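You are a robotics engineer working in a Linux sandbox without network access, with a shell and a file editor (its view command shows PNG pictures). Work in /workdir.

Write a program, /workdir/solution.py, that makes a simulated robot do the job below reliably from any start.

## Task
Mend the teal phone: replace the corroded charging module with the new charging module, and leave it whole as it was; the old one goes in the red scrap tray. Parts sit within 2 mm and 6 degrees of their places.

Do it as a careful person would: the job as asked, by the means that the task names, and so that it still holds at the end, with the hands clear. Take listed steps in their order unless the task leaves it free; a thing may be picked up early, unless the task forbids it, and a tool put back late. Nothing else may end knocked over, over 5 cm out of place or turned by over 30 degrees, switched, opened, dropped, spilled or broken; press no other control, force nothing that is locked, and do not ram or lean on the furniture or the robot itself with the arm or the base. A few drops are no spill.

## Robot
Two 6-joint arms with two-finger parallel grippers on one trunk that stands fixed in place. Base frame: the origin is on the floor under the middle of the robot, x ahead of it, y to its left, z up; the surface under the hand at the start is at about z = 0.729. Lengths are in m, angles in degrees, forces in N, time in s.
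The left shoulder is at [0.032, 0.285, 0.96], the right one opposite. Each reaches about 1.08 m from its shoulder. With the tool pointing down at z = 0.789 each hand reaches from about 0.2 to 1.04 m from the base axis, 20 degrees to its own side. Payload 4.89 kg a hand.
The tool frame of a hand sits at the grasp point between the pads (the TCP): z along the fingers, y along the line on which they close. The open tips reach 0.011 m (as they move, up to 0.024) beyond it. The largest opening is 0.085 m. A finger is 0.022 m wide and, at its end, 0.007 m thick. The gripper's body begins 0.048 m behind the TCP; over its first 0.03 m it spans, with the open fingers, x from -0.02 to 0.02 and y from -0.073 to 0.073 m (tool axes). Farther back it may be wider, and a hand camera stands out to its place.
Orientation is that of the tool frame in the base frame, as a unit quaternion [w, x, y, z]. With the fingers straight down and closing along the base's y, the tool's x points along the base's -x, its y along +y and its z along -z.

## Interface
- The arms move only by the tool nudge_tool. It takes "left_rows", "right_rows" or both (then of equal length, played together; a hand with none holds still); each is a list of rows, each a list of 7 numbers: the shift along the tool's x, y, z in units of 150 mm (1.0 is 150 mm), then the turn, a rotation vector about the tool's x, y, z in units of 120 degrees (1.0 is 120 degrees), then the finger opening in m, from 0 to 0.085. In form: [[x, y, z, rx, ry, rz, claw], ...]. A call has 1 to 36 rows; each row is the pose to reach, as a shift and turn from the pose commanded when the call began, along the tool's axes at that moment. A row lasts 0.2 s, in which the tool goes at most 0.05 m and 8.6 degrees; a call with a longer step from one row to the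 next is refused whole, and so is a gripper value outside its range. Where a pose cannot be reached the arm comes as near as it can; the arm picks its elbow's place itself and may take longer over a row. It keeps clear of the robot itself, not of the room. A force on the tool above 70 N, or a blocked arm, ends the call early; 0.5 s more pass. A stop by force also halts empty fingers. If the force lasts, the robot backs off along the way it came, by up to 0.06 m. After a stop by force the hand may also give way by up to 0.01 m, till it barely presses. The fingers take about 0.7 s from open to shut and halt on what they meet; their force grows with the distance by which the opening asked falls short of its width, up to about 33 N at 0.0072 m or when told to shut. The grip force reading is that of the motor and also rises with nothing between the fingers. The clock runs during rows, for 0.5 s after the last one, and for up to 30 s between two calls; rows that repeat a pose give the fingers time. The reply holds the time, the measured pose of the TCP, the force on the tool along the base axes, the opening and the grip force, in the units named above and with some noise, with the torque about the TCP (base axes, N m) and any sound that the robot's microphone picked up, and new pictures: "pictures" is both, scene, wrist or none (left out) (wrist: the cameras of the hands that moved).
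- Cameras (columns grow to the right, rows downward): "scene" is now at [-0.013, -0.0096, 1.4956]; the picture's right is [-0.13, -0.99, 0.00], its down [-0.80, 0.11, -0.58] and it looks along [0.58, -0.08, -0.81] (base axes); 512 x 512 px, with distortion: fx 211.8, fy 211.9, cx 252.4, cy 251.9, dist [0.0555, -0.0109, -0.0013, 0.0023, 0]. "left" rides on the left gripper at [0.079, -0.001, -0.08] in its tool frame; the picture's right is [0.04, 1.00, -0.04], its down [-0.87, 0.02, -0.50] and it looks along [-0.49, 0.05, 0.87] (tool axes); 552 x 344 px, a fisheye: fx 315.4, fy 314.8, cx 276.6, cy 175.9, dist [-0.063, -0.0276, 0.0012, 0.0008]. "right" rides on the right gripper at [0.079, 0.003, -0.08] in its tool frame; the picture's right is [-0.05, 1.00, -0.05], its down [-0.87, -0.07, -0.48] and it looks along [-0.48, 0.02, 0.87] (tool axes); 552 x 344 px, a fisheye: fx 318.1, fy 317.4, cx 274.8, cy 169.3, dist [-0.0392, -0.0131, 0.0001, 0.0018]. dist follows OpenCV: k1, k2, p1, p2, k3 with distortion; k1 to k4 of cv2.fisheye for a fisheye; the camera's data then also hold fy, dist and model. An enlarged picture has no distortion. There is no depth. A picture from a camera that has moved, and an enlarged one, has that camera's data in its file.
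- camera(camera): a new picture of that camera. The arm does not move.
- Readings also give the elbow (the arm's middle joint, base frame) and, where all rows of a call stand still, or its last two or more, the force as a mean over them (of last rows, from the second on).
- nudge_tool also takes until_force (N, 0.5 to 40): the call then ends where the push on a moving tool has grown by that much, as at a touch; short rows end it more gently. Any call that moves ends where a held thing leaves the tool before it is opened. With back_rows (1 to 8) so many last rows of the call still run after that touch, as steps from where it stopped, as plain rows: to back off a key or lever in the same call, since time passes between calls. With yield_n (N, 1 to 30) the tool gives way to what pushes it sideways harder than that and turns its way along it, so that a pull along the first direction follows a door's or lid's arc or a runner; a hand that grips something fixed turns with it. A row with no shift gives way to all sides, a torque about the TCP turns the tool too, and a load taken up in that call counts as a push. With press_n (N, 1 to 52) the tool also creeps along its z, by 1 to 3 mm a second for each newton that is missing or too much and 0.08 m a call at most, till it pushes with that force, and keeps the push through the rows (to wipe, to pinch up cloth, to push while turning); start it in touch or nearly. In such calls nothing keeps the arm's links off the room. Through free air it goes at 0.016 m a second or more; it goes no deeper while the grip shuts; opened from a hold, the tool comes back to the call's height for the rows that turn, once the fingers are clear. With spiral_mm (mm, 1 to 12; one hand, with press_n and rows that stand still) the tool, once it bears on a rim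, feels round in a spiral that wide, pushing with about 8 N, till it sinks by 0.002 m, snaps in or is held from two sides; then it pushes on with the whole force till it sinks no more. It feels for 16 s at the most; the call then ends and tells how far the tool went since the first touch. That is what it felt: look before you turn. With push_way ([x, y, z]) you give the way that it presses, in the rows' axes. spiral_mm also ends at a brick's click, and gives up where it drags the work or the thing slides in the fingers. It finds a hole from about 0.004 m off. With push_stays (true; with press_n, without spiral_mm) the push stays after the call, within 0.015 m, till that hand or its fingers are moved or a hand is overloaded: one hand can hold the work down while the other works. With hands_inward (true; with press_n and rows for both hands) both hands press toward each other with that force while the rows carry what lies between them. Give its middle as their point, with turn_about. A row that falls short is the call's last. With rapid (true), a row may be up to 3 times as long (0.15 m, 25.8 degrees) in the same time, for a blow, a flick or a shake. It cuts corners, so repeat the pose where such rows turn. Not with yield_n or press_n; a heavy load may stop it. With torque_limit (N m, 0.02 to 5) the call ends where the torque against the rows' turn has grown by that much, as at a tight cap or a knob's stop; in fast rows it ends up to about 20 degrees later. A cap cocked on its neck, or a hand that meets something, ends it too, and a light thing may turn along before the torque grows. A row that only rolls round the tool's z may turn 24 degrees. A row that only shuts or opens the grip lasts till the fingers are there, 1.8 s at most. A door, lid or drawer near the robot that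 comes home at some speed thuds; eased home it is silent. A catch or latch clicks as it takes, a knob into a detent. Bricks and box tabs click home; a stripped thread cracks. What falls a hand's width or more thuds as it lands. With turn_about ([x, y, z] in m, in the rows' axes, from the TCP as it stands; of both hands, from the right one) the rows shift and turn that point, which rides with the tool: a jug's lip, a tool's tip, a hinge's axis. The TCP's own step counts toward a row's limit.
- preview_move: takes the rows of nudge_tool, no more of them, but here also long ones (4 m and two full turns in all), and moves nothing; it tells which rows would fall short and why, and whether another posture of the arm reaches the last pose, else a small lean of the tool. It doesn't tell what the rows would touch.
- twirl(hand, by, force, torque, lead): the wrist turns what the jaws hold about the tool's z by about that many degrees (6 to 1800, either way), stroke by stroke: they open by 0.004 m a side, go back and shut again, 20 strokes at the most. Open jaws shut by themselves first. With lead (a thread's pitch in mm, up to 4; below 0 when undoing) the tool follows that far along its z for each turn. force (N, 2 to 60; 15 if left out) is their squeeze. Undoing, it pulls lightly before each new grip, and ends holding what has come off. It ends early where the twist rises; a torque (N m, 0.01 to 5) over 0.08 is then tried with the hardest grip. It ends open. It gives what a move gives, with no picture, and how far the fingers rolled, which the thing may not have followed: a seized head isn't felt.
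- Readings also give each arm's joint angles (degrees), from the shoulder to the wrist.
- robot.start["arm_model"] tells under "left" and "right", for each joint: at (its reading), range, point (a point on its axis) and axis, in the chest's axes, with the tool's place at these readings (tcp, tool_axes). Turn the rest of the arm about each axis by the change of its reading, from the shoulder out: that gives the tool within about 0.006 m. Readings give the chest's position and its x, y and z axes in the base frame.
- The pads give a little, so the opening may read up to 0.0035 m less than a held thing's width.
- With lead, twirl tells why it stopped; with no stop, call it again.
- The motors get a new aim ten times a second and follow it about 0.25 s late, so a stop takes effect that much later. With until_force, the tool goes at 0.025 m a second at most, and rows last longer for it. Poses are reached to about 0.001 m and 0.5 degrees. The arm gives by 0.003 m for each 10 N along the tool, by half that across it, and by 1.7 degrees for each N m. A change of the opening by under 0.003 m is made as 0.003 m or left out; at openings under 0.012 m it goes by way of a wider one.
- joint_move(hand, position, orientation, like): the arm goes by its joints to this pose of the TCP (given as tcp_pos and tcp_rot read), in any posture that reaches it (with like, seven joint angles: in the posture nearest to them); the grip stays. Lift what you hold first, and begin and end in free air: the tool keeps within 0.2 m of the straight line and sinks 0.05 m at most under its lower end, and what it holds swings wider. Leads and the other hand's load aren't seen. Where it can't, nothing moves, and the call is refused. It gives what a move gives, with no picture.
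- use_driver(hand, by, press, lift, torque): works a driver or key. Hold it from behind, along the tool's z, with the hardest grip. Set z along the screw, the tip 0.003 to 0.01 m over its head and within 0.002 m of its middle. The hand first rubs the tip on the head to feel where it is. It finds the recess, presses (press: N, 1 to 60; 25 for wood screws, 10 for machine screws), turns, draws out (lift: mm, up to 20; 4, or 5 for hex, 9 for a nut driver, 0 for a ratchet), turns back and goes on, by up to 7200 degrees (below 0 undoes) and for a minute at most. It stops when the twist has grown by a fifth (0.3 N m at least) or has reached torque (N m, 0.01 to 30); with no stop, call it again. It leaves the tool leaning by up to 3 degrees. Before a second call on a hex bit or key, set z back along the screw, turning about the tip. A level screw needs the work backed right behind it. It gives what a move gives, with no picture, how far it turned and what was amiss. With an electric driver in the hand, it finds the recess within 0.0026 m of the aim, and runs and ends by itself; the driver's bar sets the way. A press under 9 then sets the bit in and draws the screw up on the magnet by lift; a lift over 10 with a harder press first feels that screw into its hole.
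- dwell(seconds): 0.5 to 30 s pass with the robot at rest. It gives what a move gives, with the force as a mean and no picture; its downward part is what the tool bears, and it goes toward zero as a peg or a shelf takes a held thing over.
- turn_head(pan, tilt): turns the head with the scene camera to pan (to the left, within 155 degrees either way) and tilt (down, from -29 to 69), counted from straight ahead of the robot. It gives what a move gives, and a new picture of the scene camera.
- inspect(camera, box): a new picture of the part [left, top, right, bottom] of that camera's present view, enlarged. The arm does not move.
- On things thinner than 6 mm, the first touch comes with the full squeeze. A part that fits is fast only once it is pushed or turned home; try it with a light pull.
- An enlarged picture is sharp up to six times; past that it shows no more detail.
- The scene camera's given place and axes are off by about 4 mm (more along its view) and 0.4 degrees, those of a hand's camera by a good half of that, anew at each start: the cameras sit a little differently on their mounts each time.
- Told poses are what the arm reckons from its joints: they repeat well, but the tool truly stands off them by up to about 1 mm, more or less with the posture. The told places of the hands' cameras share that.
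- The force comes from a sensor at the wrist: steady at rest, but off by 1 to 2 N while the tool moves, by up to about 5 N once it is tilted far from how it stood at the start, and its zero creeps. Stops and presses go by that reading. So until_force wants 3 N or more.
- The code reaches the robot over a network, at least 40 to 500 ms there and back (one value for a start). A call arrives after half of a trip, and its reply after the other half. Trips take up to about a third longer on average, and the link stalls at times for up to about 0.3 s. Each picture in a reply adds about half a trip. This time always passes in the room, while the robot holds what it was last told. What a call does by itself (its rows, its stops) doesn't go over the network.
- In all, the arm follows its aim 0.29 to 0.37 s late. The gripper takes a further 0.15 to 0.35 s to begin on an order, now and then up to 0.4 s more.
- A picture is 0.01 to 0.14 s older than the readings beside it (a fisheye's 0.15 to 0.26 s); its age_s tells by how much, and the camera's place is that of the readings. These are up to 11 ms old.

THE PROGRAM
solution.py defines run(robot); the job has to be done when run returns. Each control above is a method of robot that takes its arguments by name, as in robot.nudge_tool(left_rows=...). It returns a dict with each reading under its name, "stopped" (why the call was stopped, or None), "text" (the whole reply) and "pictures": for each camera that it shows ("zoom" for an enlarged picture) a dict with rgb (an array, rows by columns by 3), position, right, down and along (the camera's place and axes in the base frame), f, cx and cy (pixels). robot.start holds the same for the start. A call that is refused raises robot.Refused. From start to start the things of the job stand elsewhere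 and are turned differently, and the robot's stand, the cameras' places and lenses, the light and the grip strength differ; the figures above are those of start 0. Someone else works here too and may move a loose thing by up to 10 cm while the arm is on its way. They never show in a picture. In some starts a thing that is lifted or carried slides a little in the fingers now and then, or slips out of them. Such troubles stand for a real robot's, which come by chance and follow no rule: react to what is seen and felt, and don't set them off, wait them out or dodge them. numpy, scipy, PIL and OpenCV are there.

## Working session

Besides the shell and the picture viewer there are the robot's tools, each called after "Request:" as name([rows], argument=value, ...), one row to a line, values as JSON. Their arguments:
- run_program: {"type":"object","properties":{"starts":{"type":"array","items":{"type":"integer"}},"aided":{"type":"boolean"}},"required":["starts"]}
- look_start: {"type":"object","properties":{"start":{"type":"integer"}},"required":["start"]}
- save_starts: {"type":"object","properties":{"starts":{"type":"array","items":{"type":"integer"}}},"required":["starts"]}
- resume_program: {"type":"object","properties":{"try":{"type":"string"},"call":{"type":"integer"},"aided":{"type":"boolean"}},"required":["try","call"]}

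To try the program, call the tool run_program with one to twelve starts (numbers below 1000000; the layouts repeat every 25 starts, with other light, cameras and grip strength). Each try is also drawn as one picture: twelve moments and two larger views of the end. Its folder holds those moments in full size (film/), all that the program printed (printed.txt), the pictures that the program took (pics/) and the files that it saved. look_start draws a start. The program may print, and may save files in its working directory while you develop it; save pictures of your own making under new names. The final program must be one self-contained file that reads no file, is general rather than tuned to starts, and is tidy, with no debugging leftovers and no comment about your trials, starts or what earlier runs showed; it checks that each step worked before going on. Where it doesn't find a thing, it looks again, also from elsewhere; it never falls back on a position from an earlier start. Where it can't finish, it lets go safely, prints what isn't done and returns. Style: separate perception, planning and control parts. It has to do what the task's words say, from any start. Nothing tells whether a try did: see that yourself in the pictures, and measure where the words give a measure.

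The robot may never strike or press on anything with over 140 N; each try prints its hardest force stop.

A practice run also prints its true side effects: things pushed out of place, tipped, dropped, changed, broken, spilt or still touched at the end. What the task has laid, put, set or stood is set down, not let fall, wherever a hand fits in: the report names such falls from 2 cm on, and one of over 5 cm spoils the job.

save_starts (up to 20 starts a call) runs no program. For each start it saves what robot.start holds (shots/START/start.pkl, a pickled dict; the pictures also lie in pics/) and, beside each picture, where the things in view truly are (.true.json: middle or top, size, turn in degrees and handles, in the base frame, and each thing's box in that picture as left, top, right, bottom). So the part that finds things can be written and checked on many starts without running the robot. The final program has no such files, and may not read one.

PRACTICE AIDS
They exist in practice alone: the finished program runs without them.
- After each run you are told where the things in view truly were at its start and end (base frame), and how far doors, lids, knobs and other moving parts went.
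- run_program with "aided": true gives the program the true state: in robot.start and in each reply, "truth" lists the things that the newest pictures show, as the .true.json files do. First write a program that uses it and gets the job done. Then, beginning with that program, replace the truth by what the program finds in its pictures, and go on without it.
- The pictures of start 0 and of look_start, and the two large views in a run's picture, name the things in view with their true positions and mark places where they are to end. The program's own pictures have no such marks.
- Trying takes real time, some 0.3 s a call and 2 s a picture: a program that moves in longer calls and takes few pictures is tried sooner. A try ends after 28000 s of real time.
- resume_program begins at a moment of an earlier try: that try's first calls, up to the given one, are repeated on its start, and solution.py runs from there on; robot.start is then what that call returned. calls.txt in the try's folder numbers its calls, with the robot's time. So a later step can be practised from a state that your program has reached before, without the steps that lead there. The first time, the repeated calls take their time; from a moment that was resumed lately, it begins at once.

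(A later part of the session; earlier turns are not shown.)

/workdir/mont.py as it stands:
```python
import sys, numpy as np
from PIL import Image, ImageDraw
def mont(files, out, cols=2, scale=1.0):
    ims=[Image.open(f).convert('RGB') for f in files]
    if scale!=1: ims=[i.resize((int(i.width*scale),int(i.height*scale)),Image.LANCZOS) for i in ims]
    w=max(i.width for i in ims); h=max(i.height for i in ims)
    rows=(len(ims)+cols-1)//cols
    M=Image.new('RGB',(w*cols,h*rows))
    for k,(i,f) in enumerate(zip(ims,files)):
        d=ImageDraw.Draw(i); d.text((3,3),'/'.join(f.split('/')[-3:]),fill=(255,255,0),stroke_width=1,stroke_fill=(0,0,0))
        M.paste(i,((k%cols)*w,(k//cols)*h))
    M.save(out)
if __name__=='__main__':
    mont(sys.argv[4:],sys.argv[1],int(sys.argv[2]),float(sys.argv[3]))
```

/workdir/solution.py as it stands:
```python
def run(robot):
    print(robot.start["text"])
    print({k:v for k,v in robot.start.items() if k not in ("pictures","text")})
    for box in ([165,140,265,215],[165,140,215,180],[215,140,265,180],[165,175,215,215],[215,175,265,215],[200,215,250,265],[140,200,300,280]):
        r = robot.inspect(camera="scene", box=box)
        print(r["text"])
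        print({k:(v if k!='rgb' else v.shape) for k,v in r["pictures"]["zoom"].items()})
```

View /workdir/tmp/a.png

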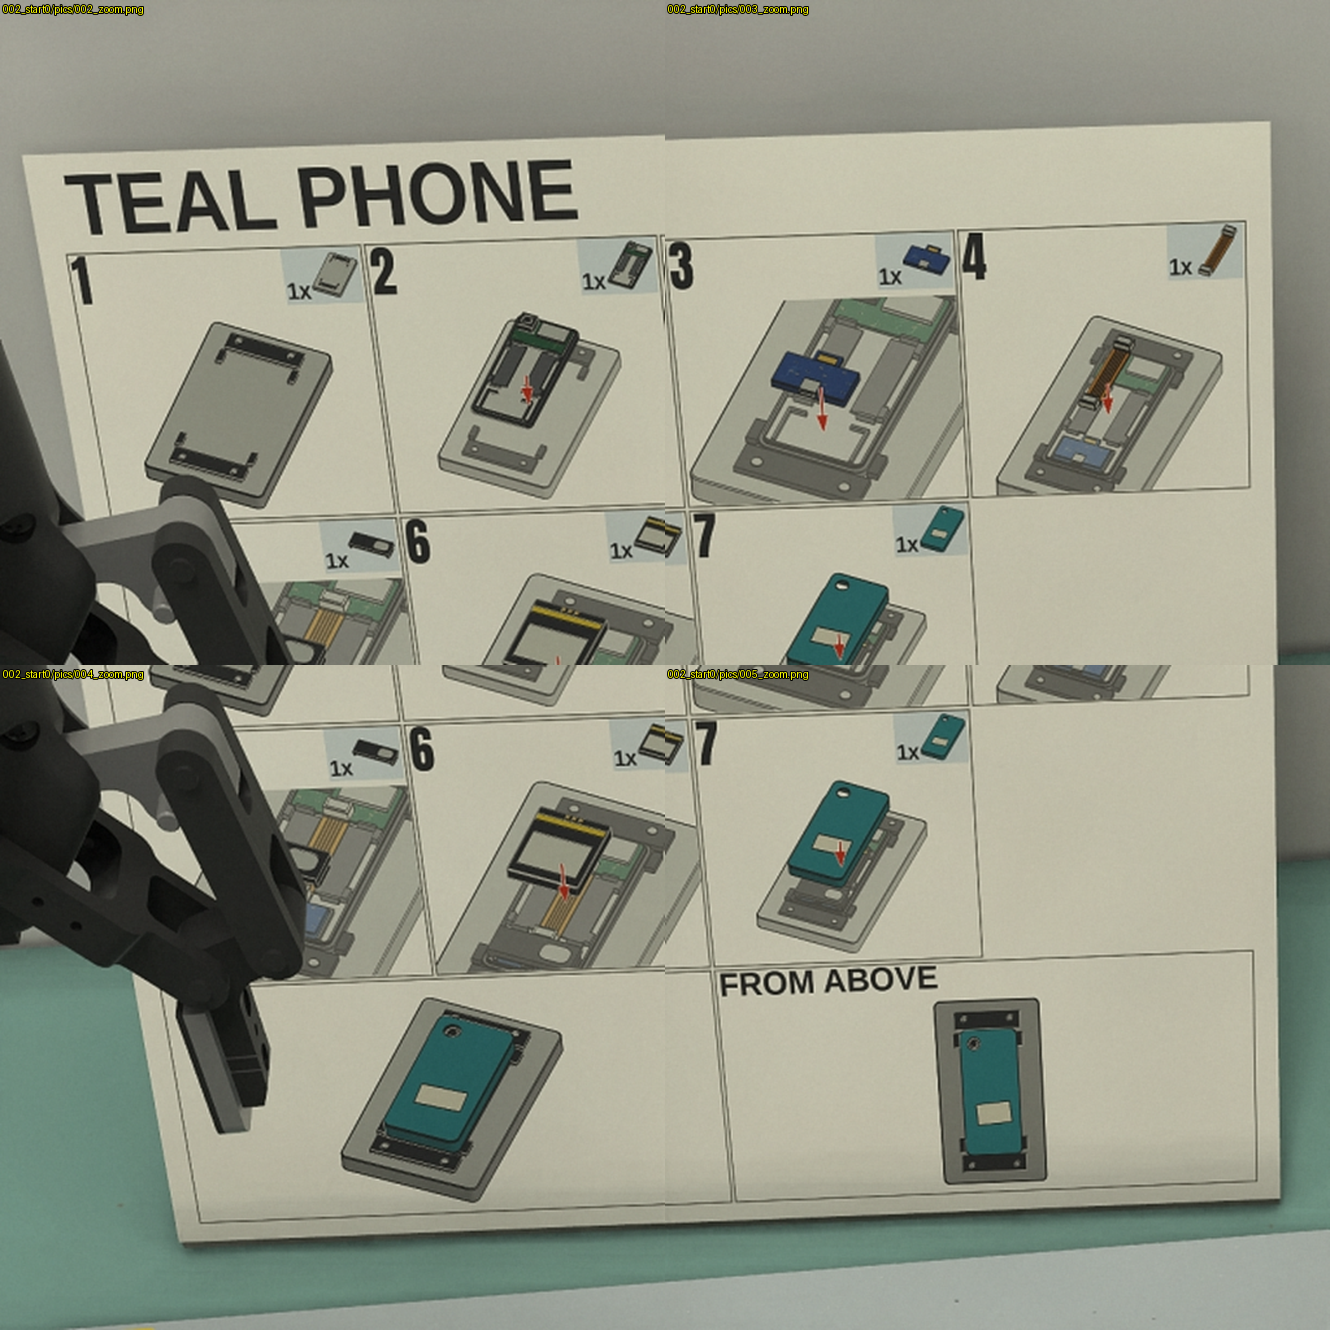

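View /workdir/tmp/b.png

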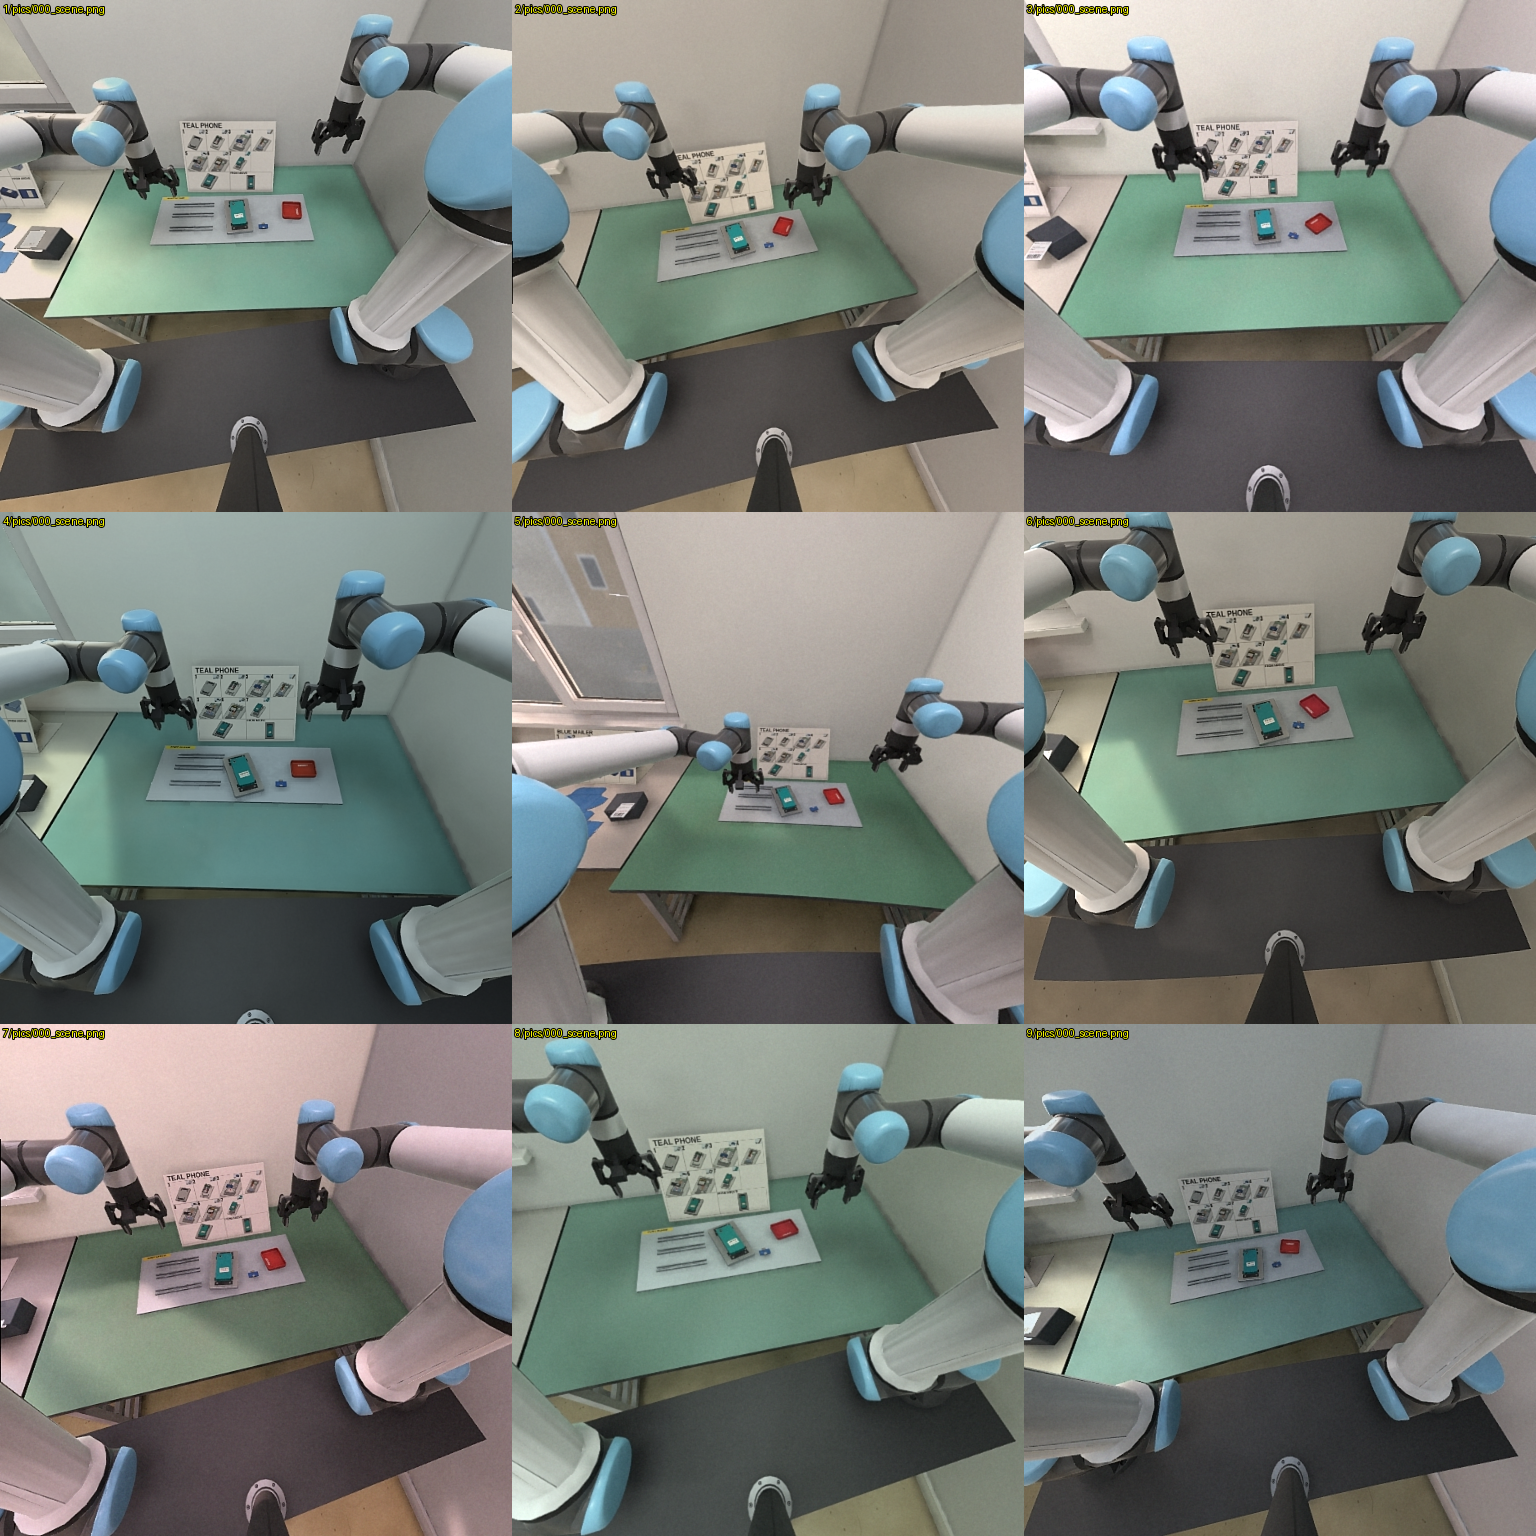

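```bash
cd /workdir; mkdir -p dev; cat > dev/lib0.py <<'EOF'
import numpy as np, cv2, pickle, json
from scipy.spatial.transform import Rotation as Rot

def q2R(q): return Rot.from_quat([q[1],q[2],q[3],q[0]]).as_matrix()
def Rz(deg): return Rot.from_euler('z',deg,degrees=True).as_matrix()
DOWN=np.diag([-1.,1.,-1.])
def down(yaw,pitch=0.): return Rz(yaw)@DOWN@Rot.from_euler('y',pitch,degrees=True).as_matrix()
np.set_printoptions(precision=4,suppress=True,linewidth=200)
class Arm:
    def __init__(s,robot,side):
        s.r=robot; s.side=side; s.take(robot.start); s.cp=s.p.copy(); s.cR=s.R.copy(); s.claw=min(s.w,0.085)
    def take(s,rep):
        s.rep=rep; k=s.side
        s.p=np.array(rep[k+'_tcp_pos']); s.R=q2R(rep[k+'_tcp_rot']); s.w=rep[k+'_gripper_width']; s.f=np.array(rep[k+'_wrist_force']); s.g=rep[k+'_grasp_force']; s.t=np.array(rep[k+'_ft_torque'])
    def show(s,tag=''):
        extra=[l for l in s.rep['text'].split('\n') if not l.startswith(('left_','right_','time','chest','head'))]
        print(tag,'t',s.rep['time'],'p',s.p,'cmd-p',(s.cp-s.p)*1000,'w',s.w,'g',s.g,'f',s.f,'tq',s.t,s.rep['stopped'],extra)
    def rows(s,wps,step=0.03,ang=7.):
        rows=[]; p0,R0,c0=s.cp,s.cR,s.claw
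        for p,R,c in wps:
            p=np.array(p,float); R=R0 if R is None else R; c=c0 if c is None else c
            rv=Rot.from_matrix(R0.T@R).as_rotvec()
            n=int(max(1,np.ceil(np.linalg.norm(p-p0)/step),np.ceil(np.degrees(np.linalg.norm(rv))/ang)))
            for i in range(1,n+1):
                pi=p0+(p-p0)*i/n; Ri=R0@Rot.from_rotvec(rv*i/n).as_matrix()
                rows.append((pi,Ri,c))
            p0,R0,c0=p,R,c
        return rows
    def play(s,rows,**kw):
        for k in range(0,len(rows),36):
            ch=rows[k:k+36]
            rr=[list(map(float,[*(s.cR.T@(p-s.cp)/0.15),*(np.degrees(Rot.from_matrix(s.cR.T@R).as_rotvec())/120),c])) for p,R,c in ch]
            rep=s.r.nudge_tool(**{s.side+'_rows':rr},**kw)
            s.take(rep); s.cp,s.cR,s.claw=ch[-1]
            if rep['stopped'] or 'press_n' in kw or 'yield_n' in kw:
                s.cp=s.p.copy()
                if rep['stopped']: break
        return rep
    def go(s,p=None,R=None,c=None,step=0.03,hold=0,**kw):
        rows=s.rows([(s.cp if p is None else p,R,c)],step)
        return s.play(rows+[rows[-1]]*hold,**kw)
    def by(s,d,**kw): return s.go(s.cp+np.array(d,float),**kw)
def truth(rep,name):
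    for t in rep.get('truth',[]):
        if t['name']==name: return t
def ptruth(rep):
    for t in rep.get('truth',[]): print('    ',t)
def proj(pic,P):
    P=np.atleast_2d(P)-pic['position']; x=P@pic['right']; y=P@pic['down']; z=P@pic['along']
    a,b=x/z,y/z
    if pic.get('model')=='fisheye':
        r=np.hypot(a,b)+1e-12; th=np.arctan(r); k=pic['dist']; td=th*(1+k[0]*th**2+k[1]*th**4+k[2]*th**6+k[3]*th**8); a,b=a*td/r,b*td/r
    elif pic.get('model')=='radial':
        k1,k2,p1,p2,k3=pic['dist']; r2=a*a+b*b; q=1+k1*r2+k2*r2**2+k3*r2**3
        a,b=a*q+2*p1*a*b+p2*(r2+2*a*a), b*q+p1*(r2+2*b*b)+2*p2*a*b
    return np.stack([pic['f']*a+pic['cx'],pic.get('fy',pic['f'])*b+pic['cy']],1)
def zoom(robot,cam,pic,P,half):
    P=np.array(P,float); u,v=proj(pic,P)[0]; h=half*pic['f']/np.linalg.norm(P-pic['position'])
    H,W=pic['rgb'].shape[:2]
    box=[max(0,int(u-h)),max(0,int(v-h)),min(W,int(u+h)),min(H,int(v+h))]
    r=robot.inspect(camera=cam,box=box); z=r['pictures']['zoom']
    print('zoom',cam,box,r['text'][:12],z['rgb'].shape,z['f'],z['cx'],z['cy'])
    return r
EOF
cat > dev/e1.py <<'EOF'
def run(robot):
    L=Arm(robot,'left'); Rr=Arm(robot,'right')
    ph=truth(robot.start,'phone body'); c=np.array(ph['centre']); yaw=ph['yaw']+90
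    m=truth(robot.start,'charging module'); mc=np.array(m['centre'])
    L.go(c+[0,0,0.09],down(yaw),hold=2,pictures='wrist'); L.show('above')
    pic=L.rep['pictures']['left']
    print({k:v for k,v in pic.items() if k!='rgb'})
    r=zoom(robot,'left',pic,c,0.08); print(r.keys()); print({k:v for k,v in r['pictures']['zoom'].items() if k!='rgb'})
    r=robot.inspect(camera='left',box=[0,0,552,344]); print(r['text'],{k:(v if k!='rgb' else v.shape) for k,v in r['pictures']['zoom'].items()})
    Rr.go([0.5,-0.45,1.05]); Rr.show()
    L.go(mc+[0,0,0.05],down(0),hold=2,pictures='wrist'); L.show('mod')
    pic=L.rep['pictures']['left']
    zoom(robot,'left',pic,mc,0.035)
    L.go(mc+[0,0,0.05],down(70,-25),hold=2,pictures='wrist'); L.show('mod')
    pic=L.rep['pictures']['left']
    zoom(robot,'left',pic,mc,0.035)
    L.go([0.62,0.22,0.85],down(0),hold=2,pictures='both'); L.show('rails')
    pic=L.rep['pictures']['left']
    zoom(robot,'left',pic,[0.62,0.22,0.74],0.1)
    # finger reach against opening
    for w in (0.085,0.075,0.065,0.055,0.045,0.035,0.025,0.015,0.008,0.0):
        L.go([0.525,0.22,0.770],down(0),w,hold=5); 
        L.go([0.525,0.22,0.74],step=0.002,until_force=4); L.show('touch %.3f'%w)
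        L.take(robot.dwell(seconds=0.5)); L.show('   dwell')
        L.by([0,0,0.01],hold=2); L.show('   up')
        L.cp=L.p.copy()
    L.by([0,0,0.1])
EOF
cat dev/lib0.py dev/e1.py > solution.py
```

```text
(no output)
```

Request:
run_program(starts=[0], aided=true)

```text
start 0: the program ran to its end; ended at 85 s after 51 calls; force stops 0; side effects: none; picture: runs/003_start0/film.png
truly, at the start (base frame, m): phone body middle [0.61, 0.039, 0.76], turned -108.0 degrees; charging module middle [0.57, -0.068, 0.746], turned -83.0 degrees; teal back cover middle [0.61, 0.039, 0.764], turned -108.0 degrees; scrap top [0.636, -0.201, 0.741], turned 148.0 degrees; red scrap tray middle [0.636, -0.201, 0.747], turned 148.0 degrees; phone holder middle [0.61, 0.039, 0.747], turned -108.0 degrees; port repair parts board middle [0.63, 0.058, 0.736], turned -91.0 degrees; port repair leaflet middle [0.898, 0.04, 0.862], turned -94.0 degrees
truly, at the end (base frame, m): phone body middle [0.61, 0.039, 0.76], turned -108.0 degrees; charging module middle [0.57, -0.068, 0.746], turned -83.0 degrees; teal back cover middle [0.61, 0.039, 0.764], turned -108.0 degrees; scrap top [0.636, -0.201, 0.741], turned 148.0 degrees; port repair parts board middle [0.63, 0.058, 0.736], turned -91.0 degrees; phone holder middle [0.61, 0.039, 0.747], turned -108.0 degrees; port repair leaflet middle [0.898, 0.04, 0.862], turned -94.0 degrees; red scrap tray middle [0.636, -0.201, 0.747], turned 148.0 degrees
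he tool's z of: [180.0, -160.0]"]
touch 0.015 t 68.3 p [0.5245 0.2201 0.7608] cmd-p [0. 0. 0.] w 0.0156 g 0.0 f [ 0.1 -0.4  0.6] tq [0.05 0.   0.01] stopped in row 7 (left hand): the force on the tool changed by as much as was asked; the commanded pose now lies on the row's line, as far along as the tool got ["left joints allow a turn about the tool's z of: [180.0, -160.0]", "stopped in row 7 (left hand): the force on the tool changed by as much as was asked; the commanded pose now lies on the row's line, as far along as the tool got"]
   dwell t 69.4 p [0.5245 0.2201 0.7608] cmd-p [0. 0. 0.] w 0.0156 g 0.1 f [ 0.3 -0.5  0.5] tq [0.06 0.04 0.02] None []
   up t 70.7 p [0.5245 0.2202 0.771 ] cmd-p [ 0.  -0.1 -0.2] w 0.0156 g 0.0 f [ 0.2 -0.7 -0.8] tq [ 0.09  0.03 -0.01] None ["left joints allow a turn about the tool's z of: [180.0, -160.0]"]
touch 0.008 t 74.6 p [0.5257 0.2198 0.7608] cmd-p [0. 0. 0.] w 0.0087 g 0.1 f [-0.3 -0.4  0.6] tq [ 0.06 -0.04  0.02] stopped in row 7 (left hand): the force on the tool changed by as much as was asked; the commanded pose now lies on the row's line, as far along as the tool got ["left joints allow a turn about the tool's z of: [180.0, -160.0]", "stopped in row 7 (left hand): the force on the tool changed by as much as was asked; the commanded pose now lies on the row's line, as far along as the tool got"]
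   dwell t 75.6 p [0.5258 0.2198 0.7608] cmd-p [-0.1  0.   0. ] w 0.0087 g 0.0 f [-0.1 -0.6  0.5] tq [ 0.08 -0.02  0.02] None []
   up t 77.0 p [0.5256 0.22   0.7704] cmd-p [ 0.1 -0.2  0.4] w 0.0087 g 0.1 f [ 0.  -0.5 -0.1] tq [ 0.07 -0.01  0.  ] None ["left joints allow a turn about the tool's z of: [180.0, -160.0]"]
touch 0.000 t 81.4 p [0.5247 0.2197 0.7603] cmd-p [0. 0. 0.] w 0.0 g 26.7 f [ 0.5 -0.7  0.7] tq [0.08 0.02 0.  ] stopped in row 8 (left hand): the force on the tool changed by as much as was asked; the commanded pose now lies on the row's line, as far along as the tool got ["left joints allow a turn about the tool's z of: [180.0, -160.0]", "stopped in row 8 (left hand): the force on the tool changed by as much as was asked; the commanded pose now lies on the row's line, as far along as the tool got"]
   dwell t 82.5 p [0.5248 0.2197 0.7603] cmd-p [-0.1  0.   0. ] w 0.0 g 26.5 f [ 0.4 -0.5  0.4] tq [0.06 0.03 0.01] None []
   up t 83.8 p [0.5248 0.2199 0.7702] cmd-p [-0.1 -0.2  0.1] w 0.0 g 27.1 f [ 0.2 -0.5  0. ] tq [0.07 0.01 0.  ] None ["left joints allow a turn about the tool's z of: [180.0, -160.0]"]
```

```bash
cd /workdir; cut -c1-150 runs/003_start0/printed.txt; ls runs/003_start0/pics; cat runs/003_start0/calls.txt | head -8 | cut -c1-300
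```

```text
above t 2.9 p [0.6095 0.0392 0.85  ] cmd-p [ 0.5 -0.2  0. ] w 0.0851 g 0.1 f [ 0.4 -0.5 -0.1] tq [0.07 0.05 0.  ] None ["left joints allow a turn abou
{'position': array([0.5342, 0.0628, 0.9298]), 'right': array([0.272 , 0.9616, 0.0373]), 'down': array([ 0.8297, -0.2539,  0.4972]), 'along': array([ 0
zoom left [127, 15, 396, 284] 1.64 times;  (552, 552, 3) 518.7 313.6 340.4
dict_keys(['stopped', 'text', '1.64 times; it has an f, cx and cy of its own', 'truth', 'pictures'])
{'position': array([0.5341, 0.0629, 0.9298]), 'right': array([0.2718, 0.9616, 0.0372]), 'down': array([ 0.8296, -0.2538,  0.4974]), 'along': array([ 0
0.41 times; it has an f, cx and cy of its own {'position': array([0.5342, 0.0629, 0.9298]), 'right': array([0.2718, 0.9616, 0.0372]), 'down': array([ 
 t 5.7 p [ 0.4996 -0.4497  1.0499] cmd-p [ 0.4 -0.3  0.1] w 0.0851 g 0.2 f [ 0.1 -0.3  0.2] tq [0.02 0.03 0.01] None ["right joints allow a turn about
mod t 7.8 p [ 0.5694 -0.0682  0.7957] cmd-p [0.6 0.2 0.3] w 0.0851 g 0.1 f [ 0.3 -0.1  0.6] tq [0.02 0.04 0.02] None ["left joints allow a turn about 
zoom left [190, 112, 335, 257] 3.60 times;  (552, 552, 3) 1134.5 331.6 241.6
mod t 11.2 p [ 0.57   -0.0679  0.7964] cmd-p [ 0.  -0.1 -0.4] w 0.0851 g 0.0 f [-0.1 -1.8  0.1] tq [ 0.2  -0.01  0.07] None ["left joints allow a turn
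zoom left [184, 68, 344, 228] 3.18 times;  (552, 552, 3) 1003.7 321.7 376.7
rails t 14.7 p [0.62   0.2203 0.8498] cmd-p [ 0.  -0.3  0.2] w 0.0851 g 0.1 f [ 0.  -1.  -0.1] tq [ 0.15 -0.01 -0.01] None ["left joints allow a turn 
zoom left [109, 0, 416, 290] 1.34 times;  (552, 552, 3) 424.0 309.5 345.0
touch 0.085 t 21.0 p [0.525  0.2203 0.7474] cmd-p [0. 0. 0.] w 0.0851 g 0.0 f [ 0.3 -0.8  0.6] tq [0.1  0.03 0.01] stopped in row 14 (left hand): the 
   dwell t 22.0 p [0.525  0.2204 0.7475] cmd-p [ 0.  -0.1 -0.1] w 0.0851 g 0.1 f [ 0.1 -0.6  0.9] tq [0.08 0.04 0.02] None []
   up t 23.3 p [0.5249 0.2203 0.7571] cmd-p [0.1 0.  0.3] w 0.0851 g 0.1 f [-0.1 -0.8 -0.2] tq [ 0.12 -0.02  0.  ] None ["left joints allow a turn abo
touch 0.075 t 28.3 p [0.5251 0.22   0.751 ] cmd-p [0. 0. 0.] w 0.0752 g 0.2 f [ 0.2 -1.4  1.1] tq [0.18 0.02 0.01] stopped in row 13 (left hand): the 
   dwell t 29.4 p [0.525 0.22  0.751] cmd-p [0.1 0.  0. ] w 0.0752 g 0.2 f [-0.1 -1.1  0.7] tq [ 0.14 -0.03  0.01] None []
   up t 30.7 p [0.5249 0.2198 0.7613] cmd-p [ 0.2  0.2 -0.3] w 0.0752 g 0.1 f [ 0.4 -0.7 -0.2] tq [0.1  0.05 0.  ] None ["left joints allow a turn abo
touch 0.065 t 35.4 p [0.5252 0.2197 0.7541] cmd-p [0. 0. 0.] w 0.0652 g 0.2 f [ 0.1 -0.3  1.1] tq [0.06 0.   0.01] stopped in row 10 (left hand): the 
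   dwell t 36.4 p [0.5253 0.2197 0.7541] cmd-p [-0.1  0.   0. ] w 0.0652 g 0.2 f [-0.1 -0.3  1.1] tq [ 0.06 -0.01  0.01] None []
   up t 37.7 p [0.5251 0.2199 0.7638] cmd-p [ 0.1 -0.2  0.3] w 0.0652 g 0.0 f [ 0.  -0.9 -0.5] tq [ 0.12  0.   -0.02] None ["left joints allow a turn 
touch 0.055 t 42.1 p [0.525  0.2198 0.7565] cmd-p [0. 0. 0.] w 0.0557 g 0.5 f [-0.3 -0.4  1.3] tq [ 0.1  -0.05  0.02] stopped in row 10 (left hand): t
   dwell t 43.2 p [0.525  0.2197 0.7565] cmd-p [0.  0.1 0. ] w 0.0553 g 0.1 f [ 0.  -0.7  0.7] tq [ 0.12 -0.01  0.  ] None []
   up t 44.5 p [0.525  0.2206 0.7665] cmd-p [ 0.  -0.8  0. ] w 0.0553 g 0.0 f [ 0.3 -0.8 -0.4] tq [ 0.1   0.04 -0.01] None ["left joints allow a turn 
touch 0.045 t 48.6 p [0.5253 0.2193 0.7582] cmd-p [0. 0. 0.] w 0.0452 g 0.1 f [ 0.5 -0.6  1.1] tq [0.08 0.06 0.  ] stopped in row 8 (left hand): the f
   dwell t 49.7 p [0.5253 0.2194 0.7582] cmd-p [ 0.  -0.1  0. ] w 0.0452 g 0.0 f [ 0.5 -0.3  0.5] tq [0.05 0.06 0.01] None []
   up t 51.0 p [0.5251 0.2194 0.7686] cmd-p [ 0.2 -0.1 -0.4] w 0.0452 g 0.1 f [ 0.4 -0.7 -0.7] tq [0.1  0.05 0.  ] None ["left joints allow a turn abo
touch 0.035 t 55.0 p [0.5244 0.2202 0.7597] cmd-p [0. 0. 0.] w 0.0352 g 0.0 f [ 0.2 -0.3  0.5] tq [0.03 0.01 0.02] stopped in row 8 (left hand): the f
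   dwell t 56.0 p [0.5244 0.2202 0.7597] cmd-p [0. 0. 0.] w 0.0352 g 0.0 f [ 0.2 -0.7  0.4] tq [0.1  0.02 0.03] None []
   up t 57.3 p [0.5246 0.2204 0.7697] cmd-p [-0.2 -0.2  0. ] w 0.0352 g 0.0 f [ 0.1 -0.8 -0.4] tq [ 0.1   0.02 -0.01] None ["left joints allow a turn 
touch 0.025 t 61.7 p [0.5255 0.2201 0.7603] cmd-p [0. 0. 0.] w 0.0253 g 0.1 f [ 0.3 -0.9  0.2] tq [0.12 0.04 0.01] stopped in row 7 (left hand): the f
   dwell t 62.7 p [0.5256 0.2201 0.7604] cmd-p [-0.1  0.  -0.1] w 0.0253 g 0.0 f [ 0.  -1.3  0.4] tq [ 0.17 -0.01  0.02] None []
   up t 64.0 p [0.5253 0.2201 0.7704] cmd-p [ 0.2  0.  -0.1] w 0.0256 g 0.1 f [ 0.4 -0.4 -0.5] tq [0.05 0.05 0.  ] None ["left joints allow a turn abo
touch 0.015 t 68.3 p [0.5245 0.2201 0.7608] cmd-p [0. 0. 0.] w 0.0156 g 0.0 f [ 0.1 -0.4  0.6] tq [0.05 0.   0.01] stopped in row 7 (left hand): the f
   dwell t 69.4 p [0.5245 0.2201 0.7608] cmd-p [0. 0. 0.] w 0.0156 g 0.1 f [ 0.3 -0.5  0.5] tq [0.06 0.04 0.02] None []
   up t 70.7 p [0.5245 0.2202 0.771 ] cmd-p [ 0.  -0.1 -0.2] w 0.0156 g 0.0 f [ 0.2 -0.7 -0.8] tq [ 0.09  0.03 -0.01] None ["left joints allow a turn 
touch 0.008 t 74.6 p [0.5257 0.2198 0.7608] cmd-p [0. 0. 0.] w 0.0087 g 0.1 f [-0.3 -0.4  0.6] tq [ 0.06 -0.04  0.02] stopped in row 7 (left hand): th
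   dwell t 75.6 p [0.5258 0.2198 0.7608] cmd-p [-0.1  0.   0. ] w 0.0087 g 0.0 f [-0.1 -0.6  0.5] tq [ 0.08 -0.02  0.02] None []
   up t 77.0 p [0.5256 0.22   0.7704] cmd-p [ 0.1 -0.2  0.4] w 0.0087 g 0.1 f [ 0.  -0.5 -0.1] tq [ 0.07 -0.01  0.  ] None ["left joints allow a turn 
touch 0.000 t 81.4 p [0.5247 0.2197 0.7603] cmd-p [0. 0. 0.] w 0.0 g 26.7 f [ 0.5 -0.7  0.7] tq [0.08 0.02 0.  ] stopped in row 8 (left hand): the for
   dwell t 82.5 p [0.5248 0.2197 0.7603] cmd-p [-0.1  0.   0. ] w 0.0 g 26.5 f [ 0.4 -0.5  0.4] tq [0.06 0.03 0.01] None []
   up t 83.8 p [0.5248 0.2199 0.7702] cmd-p [-0.1 -0.2  0.1] w 0.0 g 27.1 f [ 0.2 -0.5  0. ] tq [0.07 0.01 0.  ] None ["left joints allow a turn about
000_left.json
000_left.png
000_right.json
000_right.png
000_scene.json
000_scene.png
001_left.json
001_left.png
002_zoom.json
002_zoom.png
003_zoom.json
003_zoom.png
006_left.json
006_left.png
007_zoom.json
007_zoom.png
008_left.json
008_left.png
010_zoom.json
010_zoom.png
011_left.json
011_left.png
011_scene.json
011_scene.png
012_zoom.json
012_zoom.png
1 2.9 s nudge_tool
2 3.0 s inspect
3 3.1 s inspect
4 5.7 s nudge_tool
5 7.8 s nudge_tool
6 7.9 s inspect
7 11.2 s nudge_tool
8 11.3 s inspect
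```

```bash
cd /workdir; P=runs/003_start0/pics; python3 mont.py tmp/a.png 3 1 $P/001_left.png $P/002_zoom.png $P/003_zoom.png $P/007_zoom.png $P/010_zoom.png $P/012_zoom.png
```

```text
(no output)
```

View /workdir/tmp/a.png

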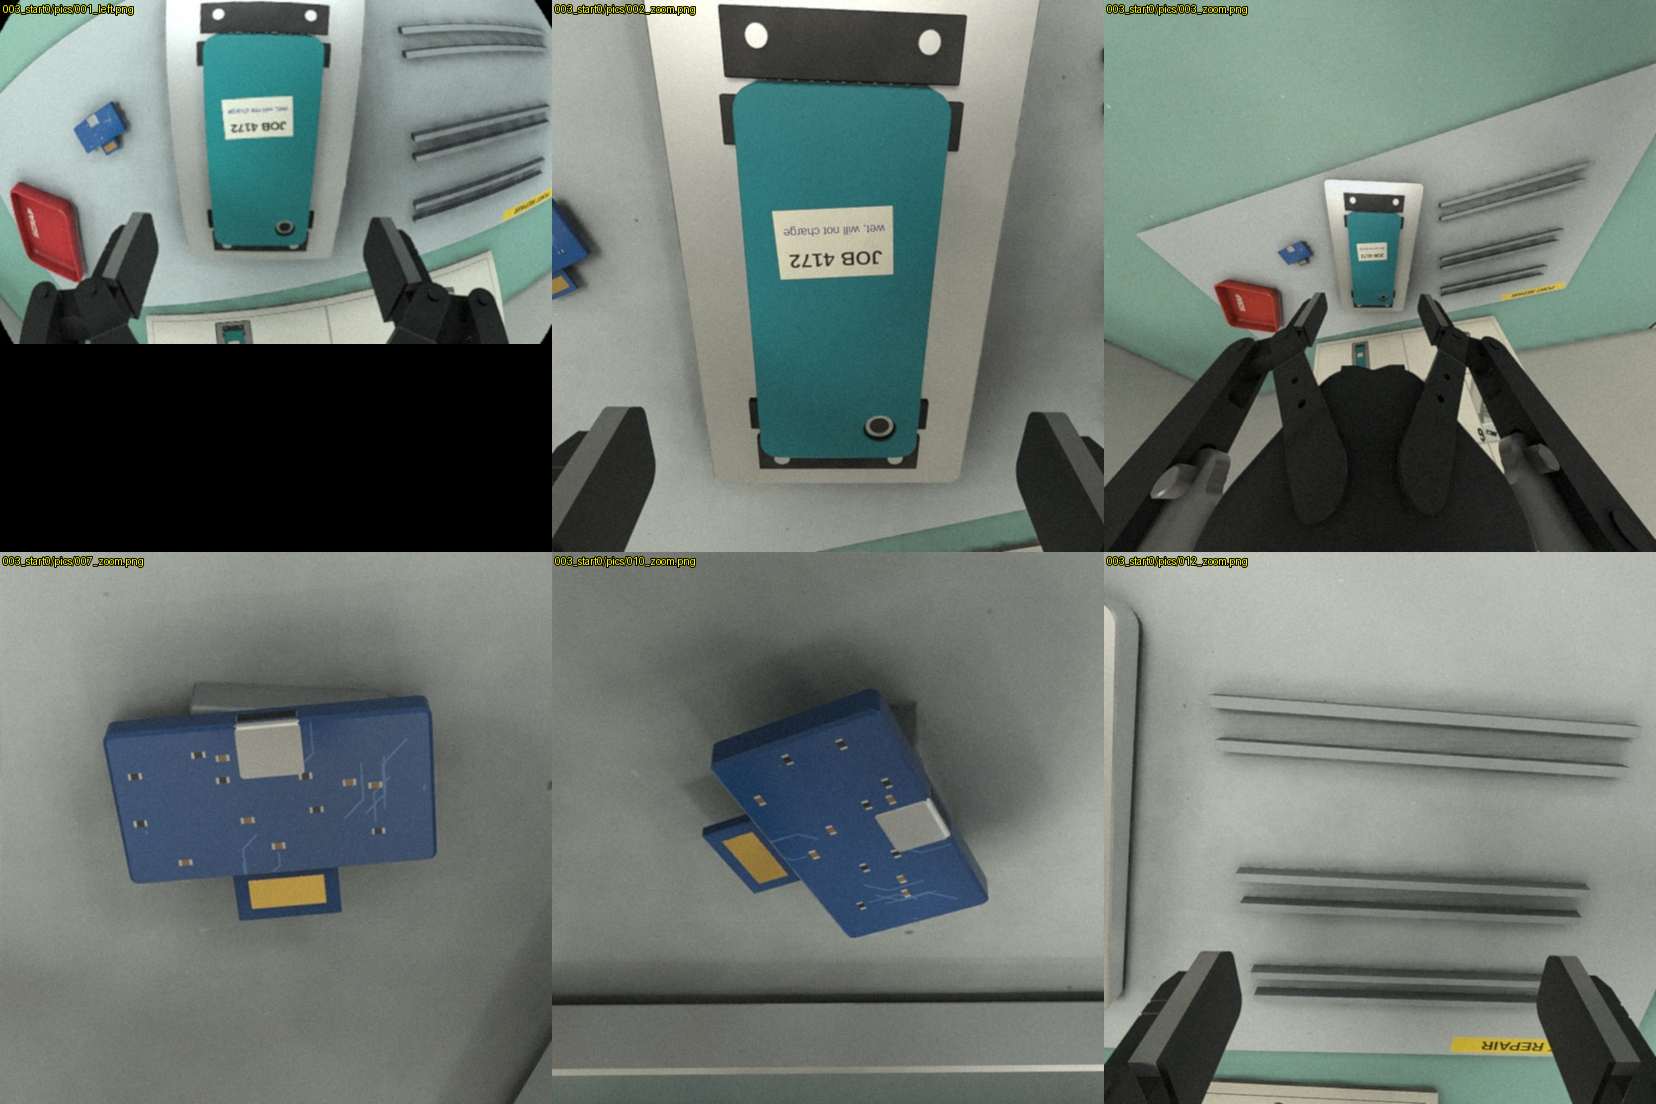

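```bash
cd /workdir; cat >> dev/lib0.py <<'EOF'
import builtins
def print(*a,**k):
    with open('log.txt','a') as f: builtins.print(*a,file=f)
def reach(w): return np.interp(w*1000,[0,8,15,25,35,45,55,65,75,85],[24,24.3,24.3,23.9,23.2,21.8,20.1,17.7,14.6,11])/1000
EOF
python3 - <<'EOF'
s=open('/workdir/dev/lib0.py').read()
s=s.replace("('left_','right_','time','chest','head')","('left_','right_','time','chest','head','left joints allow','right joints allow')").replace(",s.rep['stopped'],extra)",",extra)")
open('/workdir/dev/lib0.py','w').write(s)
EOF
cat > dev/e2.py <<'EOF'
def run(robot):
    L=Arm(robot,'left'); Rr=Arm(robot,'right')
    ph=truth(robot.start,'phone body'); c=np.array(ph['centre']); yaw=ph['yaw']+90
    Rr.go([0.5,-0.45,1.05]); Rr.show()
    L.go(c+[0,0,0.06],down(yaw),0.075,hold=2); L.show('above')
    z=0.760+reach(0.063)
    L.go([c[0],c[1],z],step=0.01,hold=1); L.show('at')
    L.go(c=0.055,hold=3,pictures='both'); L.show('grip')
    sc=L.rep['pictures']['scene']
    zoom(robot,'scene',sc,c,0.1)
    for i in range(10):
        L.by([0,0,0.0015],hold=1); L.show('pull')
    zoom(robot,'scene',sc,c,0.1)
    L.by([0,0,0.04],step=0.01,hold=1,pictures='both'); L.show('up'); ptruth(L.rep)
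    zoom(robot,'scene',sc,c,0.1)
EOF
cat dev/lib0.py dev/e2.py > solution.py
```

```text
(no output)
```

Request:
run_program(starts=[0], aided=true)

```text
start 0: the program ran to its end; ended at 23 s after 18 calls; force stops 0; side effects: cp cover is still touched; picture: runs/004_start0/film.png
truly, at the start (base frame, m): phone body middle [0.61, 0.039, 0.76], turned -108.0 degrees; charging module middle [0.57, -0.068, 0.746], turned -83.0 degrees; teal back cover middle [0.61, 0.039, 0.764], turned -108.0 degrees; scrap top [0.636, -0.201, 0.741], turned 148.0 degrees; red scrap tray middle [0.636, -0.201, 0.747], turned 148.0 degrees; phone holder middle [0.61, 0.039, 0.747], turned -108.0 degrees; port repair parts board middle [0.63, 0.058, 0.736], turned -91.0 degrees; port repair leaflet middle [0.898, 0.04, 0.862], turned -94.0 degrees
truly, at the end (base frame, m): phone body middle [0.61, 0.039, 0.76], turned -108.0 degrees; charging module middle [0.57, -0.068, 0.746], turned -83.0 degrees; link strip middle [0.609, 0.039, 0.762], turned -108.0 degrees; speaker box middle [0.56, 0.055, 0.763], turned -108.0 degrees; flat battery middle [0.609, 0.039, 0.764], turned -108.0 degrees; teal back cover middle [0.61, 0.039, 0.818], turned -108.0 degrees; corroded charging module middle [0.564, 0.053, 0.761], turned -108.0 degrees; scrap top [0.636, -0.201, 0.741], turned 148.0 degrees; phone holder middle [0.61, 0.039, 0.747], turned -108.0 degrees; port repair parts board middle [0.63, 0.058, 0.736], turned -91.0 degrees; red scrap tray middle [0.636, -0.201, 0.747], turned 148.0 degrees; port repair leaflet middle [0.898, 0.04, 0.862], turned -94.0 degrees
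```

```bash
cd /workdir; D=$(ls -d runs/* | tail -1); ls $D $D/pics; cat $D/log.txt
```

```text
runs/004_start0:
calls.txt
film
film.png
log.txt
pics
printed.txt
solution.py

runs/004_start0/pics:
000_left.json
000_left.png
000_right.json
000_right.png
000_scene.json
000_scene.png
005_left.json
005_left.png
005_scene.json
005_scene.png
006_zoom.json
006_zoom.png
019_zoom.json
019_zoom.png
020_left.json
020_left.png
020_scene.json
020_scene.png
021_zoom.json
021_zoom.png
 t 2.5 p [ 0.4998 -0.4503  1.0497] cmd-p [0.2 0.3 0.3] w 0.0851 g 0.0 f [0.4 0.3 0. ] tq [-0.03  0.04 -0.01] []
above t 5.6 p [0.6097 0.0388 0.8201] cmd-p [ 0.3  0.2 -0.1] w 0.0752 g 0.0 f [ 0.5 -0.4  0.1] tq [0.05 0.08 0.02] []
at t 7.5 p [0.6099 0.039  0.7784] cmd-p [ 0.1   0.   -0.22] w 0.0752 g 0.0 f [ 0.4 -0.3  0.7] tq [0.04 0.06 0.02] []
grip t 9.4 p [0.6099 0.039  0.7786] cmd-p [ 0.1   0.   -0.42] w 0.0629 g 31.7 f [ 0.5 -0.5  0.9] tq [0.07 0.07 0.02] []
zoom scene [201, 215, 245, 259] 11.65 times; (512, 512, 3) 2468.5 598.0 429.0
pull t 10.7 p [0.6099 0.039  0.7786] cmd-p [0.1  0.   1.08] w 0.0629 g 32.1 f [ 0.4 -0.9 -2.2] tq [0.08 0.01 0.01] []
pull t 11.8 p [0.6099 0.039  0.7786] cmd-p [0.1  0.   2.58] w 0.0629 g 31.9 f [ 0.6 -0.8 -7.7] tq [0.03 0.   0.02] []
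pull t 12.9 p [0.6099 0.039  0.7786] cmd-p [0.1  0.   4.08] w 0.0629 g 32.3 f [  0.6  -1.1 -11.3] tq [0.07 0.05 0.02] []
pull t 14.0 p [0.6102 0.0393 0.7849] cmd-p [-0.2  -0.3  -0.72] w 0.0629 g 32.7 f [-0.2 -0.7 -0.7] tq [ 0.11 -0.03  0.  ] ['heard: pop']
pull t 15.1 p [0.6101 0.0395 0.7852] cmd-p [-0.1  -0.5   0.48] w 0.0629 g 32.7 f [ 0.  -0.8 -1. ] tq [0.12 0.   0.  ] []
pull t 16.2 p [0.61   0.0395 0.7874] cmd-p [ 0.   -0.5  -0.22] w 0.0629 g 32.0 f [ 0.5 -0.1 -0.8] tq [0.01 0.07 0.  ] []
pull t 17.3 p [0.6101 0.0395 0.7886] cmd-p [-0.1  -0.5   0.08] w 0.0629 g 31.9 f [ 0.3 -0.6 -0.8] tq [0.08 0.02 0.  ] []
pull t 18.4 p [0.6101 0.0397 0.7905] cmd-p [-0.1  -0.7  -0.32] w 0.0629 g 32.3 f [ 0.2 -0.5 -0.4] tq [ 0.07  0.02 -0.01] []
pull t 19.5 p [0.6102 0.0394 0.7914] cmd-p [-0.2  -0.4   0.28] w 0.0629 g 31.9 f [ 0.6 -0.7 -0.8] tq [ 0.1   0.07 -0.01] []
pull t 20.6 p [0.6101 0.0395 0.7935] cmd-p [-0.1  -0.5  -0.32] w 0.0629 g 32.3 f [ 0.  -0.7 -1.1] tq [ 0.09 -0.01  0.  ] []
zoom scene [201, 215, 245, 259] 11.65 times; (512, 512, 3) 2468.5 598.0 429.0
up t 22.6 p [0.6101 0.0395 0.833 ] cmd-p [-0.1  -0.5   0.18] w 0.0629 g 32.6 f [ 0.2 -0.8 -0.8] tq [ 0.11  0.03 -0.01] []
     {'name': 'phone body', 'centre': [0.61, 0.039, 0.76], 'size': [0.063, 0.138, 0.014], 'yaw': -108.0, 'tilt': 0, 'foot_top_z': [0.753, 0.767]}
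     {'name': 'charging module', 'centre': [0.57, -0.068, 0.746], 'size': [0.042, 0.032, 0.004], 'yaw': -83.0, 'tilt': 0, 'foot_top_z': [0.744, 0.749]}
     {'name': 'speaker box', 'centre': [0.56, 0.055, 0.763], 'size': [0.053, 0.023, 0.009], 'yaw': -108.0, 'tilt': 0, 'foot_top_z': [0.759, 0.768]}
     {'name': 'flat battery', 'centre': [0.609, 0.039, 0.764], 'size': [0.046, 0.059, 0.007], 'yaw': -108.0, 'tilt': 0, 'foot_top_z': [0.76, 0.767]}
     {'name': 'teal back cover', 'centre': [0.61, 0.039, 0.818], 'size': [0.063, 0.138, 0.012], 'yaw': -108.0, 'tilt': 1, 'foot_top_z': [0.812, 0.825]}
     {'name': 'corroded charging module', 'centre': [0.564, 0.053, 0.761], 'size': [0.042, 0.032, 0.004], 'yaw': -108.0, 'tilt': 0, 'foot_top_z': [0.759, 0.763]}
     {'name': 'scrap', 'top': [0.636, -0.201, 0.741], 'size': [0.097, 0.079], 'yaw': 148.0}
     {'name': 'phone holder', 'centre': [0.61, 0.039, 0.747], 'size': [0.115, 0.201, 0.02], 'yaw': -108.0, 'tilt': 0, 'foot_top_z': [0.736, 0.757]}
     {'name': 'port repair parts board', 'centre': [0.63, 0.058, 0.736], 'size': [0.658, 0.281, 0.015], 'yaw': -91.0, 'tilt': 0, 'foot_top_z': [0.729, 0.744]}
     {'name': 'red scrap tray', 'centre': [0.636, -0.201, 0.747], 'size': [0.103, 0.085, 0.02], 'yaw': 148.0, 'tilt': 0, 'foot_top_z': [0.736, 0.757]}
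     {'name': 'port repair leaflet', 'centre': [0.898, 0.04, 0.862], 'size': [0.42, 0.193, 0.265], 'yaw': -94.0, 'tilt': 0, 'foot_top_z': [0.729, 0.994]}
zoom scene [201, 215, 245, 259] 11.65 times; (512, 512, 3) 2468.5 598.0 429.0
```

```bash
cd /workdir; cat >> dev/lib0.py <<'EOF'
CAM=np.array([0.079,0,-0.08]); CAMA=np.array([-0.49,0,0.872])
def view(robot,A,P,yaw,pitch,dist,halves):
    R=down(yaw,pitch); P=np.array(P,float)
    p=P-R@(CAM+CAMA*dist)
    A.go(p,R,hold=2,pictures='wrist'); A.show('view')
    pic=A.rep['pictures'][A.side]
    for Q,h in halves: r=zoom(robot,A.side,pic,P if Q is None else Q,h)
    return r
EOF
cat > dev/e3.py <<'EOF'
def run(robot):
    L=Arm(robot,'left'); Rr=Arm(robot,'right'); L.claw=0.055
    ph=truth(robot.start,'phone body'); c=np.array(ph['centre']); yaw=ph['yaw']+90
    ex=Rz(yaw)[:,0]
    L.go([0.42,0.2,0.833],down(yaw))
    L.go([0.42,0.2,0.755],step=0.02)
    L.go([0.42,0.2,0.74],step=0.002,until_force=4); L.show('set')
    L.go(c=0.075,hold=2); L.by([0,0,0.1],c=0.085)
    view(robot,L,c,yaw,29.3,0.17,[(None,0.08),(c-ex*0.045,0.036),(c,0.036),(c+ex*0.045,0.036)])
    view(robot,L,c-ex*0.04,yaw+90,-20,0.17,[(None,0.04),(c+ex*0.02,0.04)])
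    view(robot,L,c-ex*0.04,yaw,-20,0.17,[(None,0.04)])
    ptruth(L.rep)
EOF
cat dev/lib0.py dev/e3.py > solution.py
```

```text
(no output)
```

Request:
resume_program(try="004_start0", call=18, aided=true)

```text
start 0: the program ran to its end; ended at 43 s after 15 calls; force stops 0; side effects: none; picture: runs/005_start0/film.png
truly, at the start (base frame, m): phone body middle [0.61, 0.039, 0.76], turned -108.0 degrees; charging module middle [0.57, -0.068, 0.746], turned -83.0 degrees; teal back cover middle [0.61, 0.039, 0.764], turned -108.0 degrees; scrap top [0.636, -0.201, 0.741], turned 148.0 degrees; red scrap tray middle [0.636, -0.201, 0.747], turned 148.0 degrees; phone holder middle [0.61, 0.039, 0.747], turned -108.0 degrees; port repair parts board middle [0.63, 0.058, 0.736], turned -91.0 degrees; port repair leaflet middle [0.898, 0.04, 0.862], turned -94.0 degrees
truly, at the end (base frame, m): phone body middle [0.61, 0.039, 0.76], turned -108.0 degrees; charging module middle [0.57, -0.068, 0.746], turned -83.0 degrees; link strip middle [0.609, 0.039, 0.762], turned -108.0 degrees; speaker box middle [0.56, 0.055, 0.763], turned -108.0 degrees; flat battery middle [0.609, 0.039, 0.764], turned -108.0 degrees; teal back cover middle [0.421, 0.199, 0.739], turned -108.0 degrees; corroded charging module middle [0.564, 0.053, 0.761], turned -108.0 degrees; scrap top [0.636, -0.201, 0.741], turned 148.0 degrees; phone holder middle [0.61, 0.039, 0.747], turned -108.0 degrees; port repair parts board middle [0.63, 0.058, 0.736], turned -91.0 degrees; red scrap tray middle [0.636, -0.201, 0.747], turned 148.0 degrees; port repair leaflet middle [0.898, 0.04, 0.862], turned -94.0 degrees
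```

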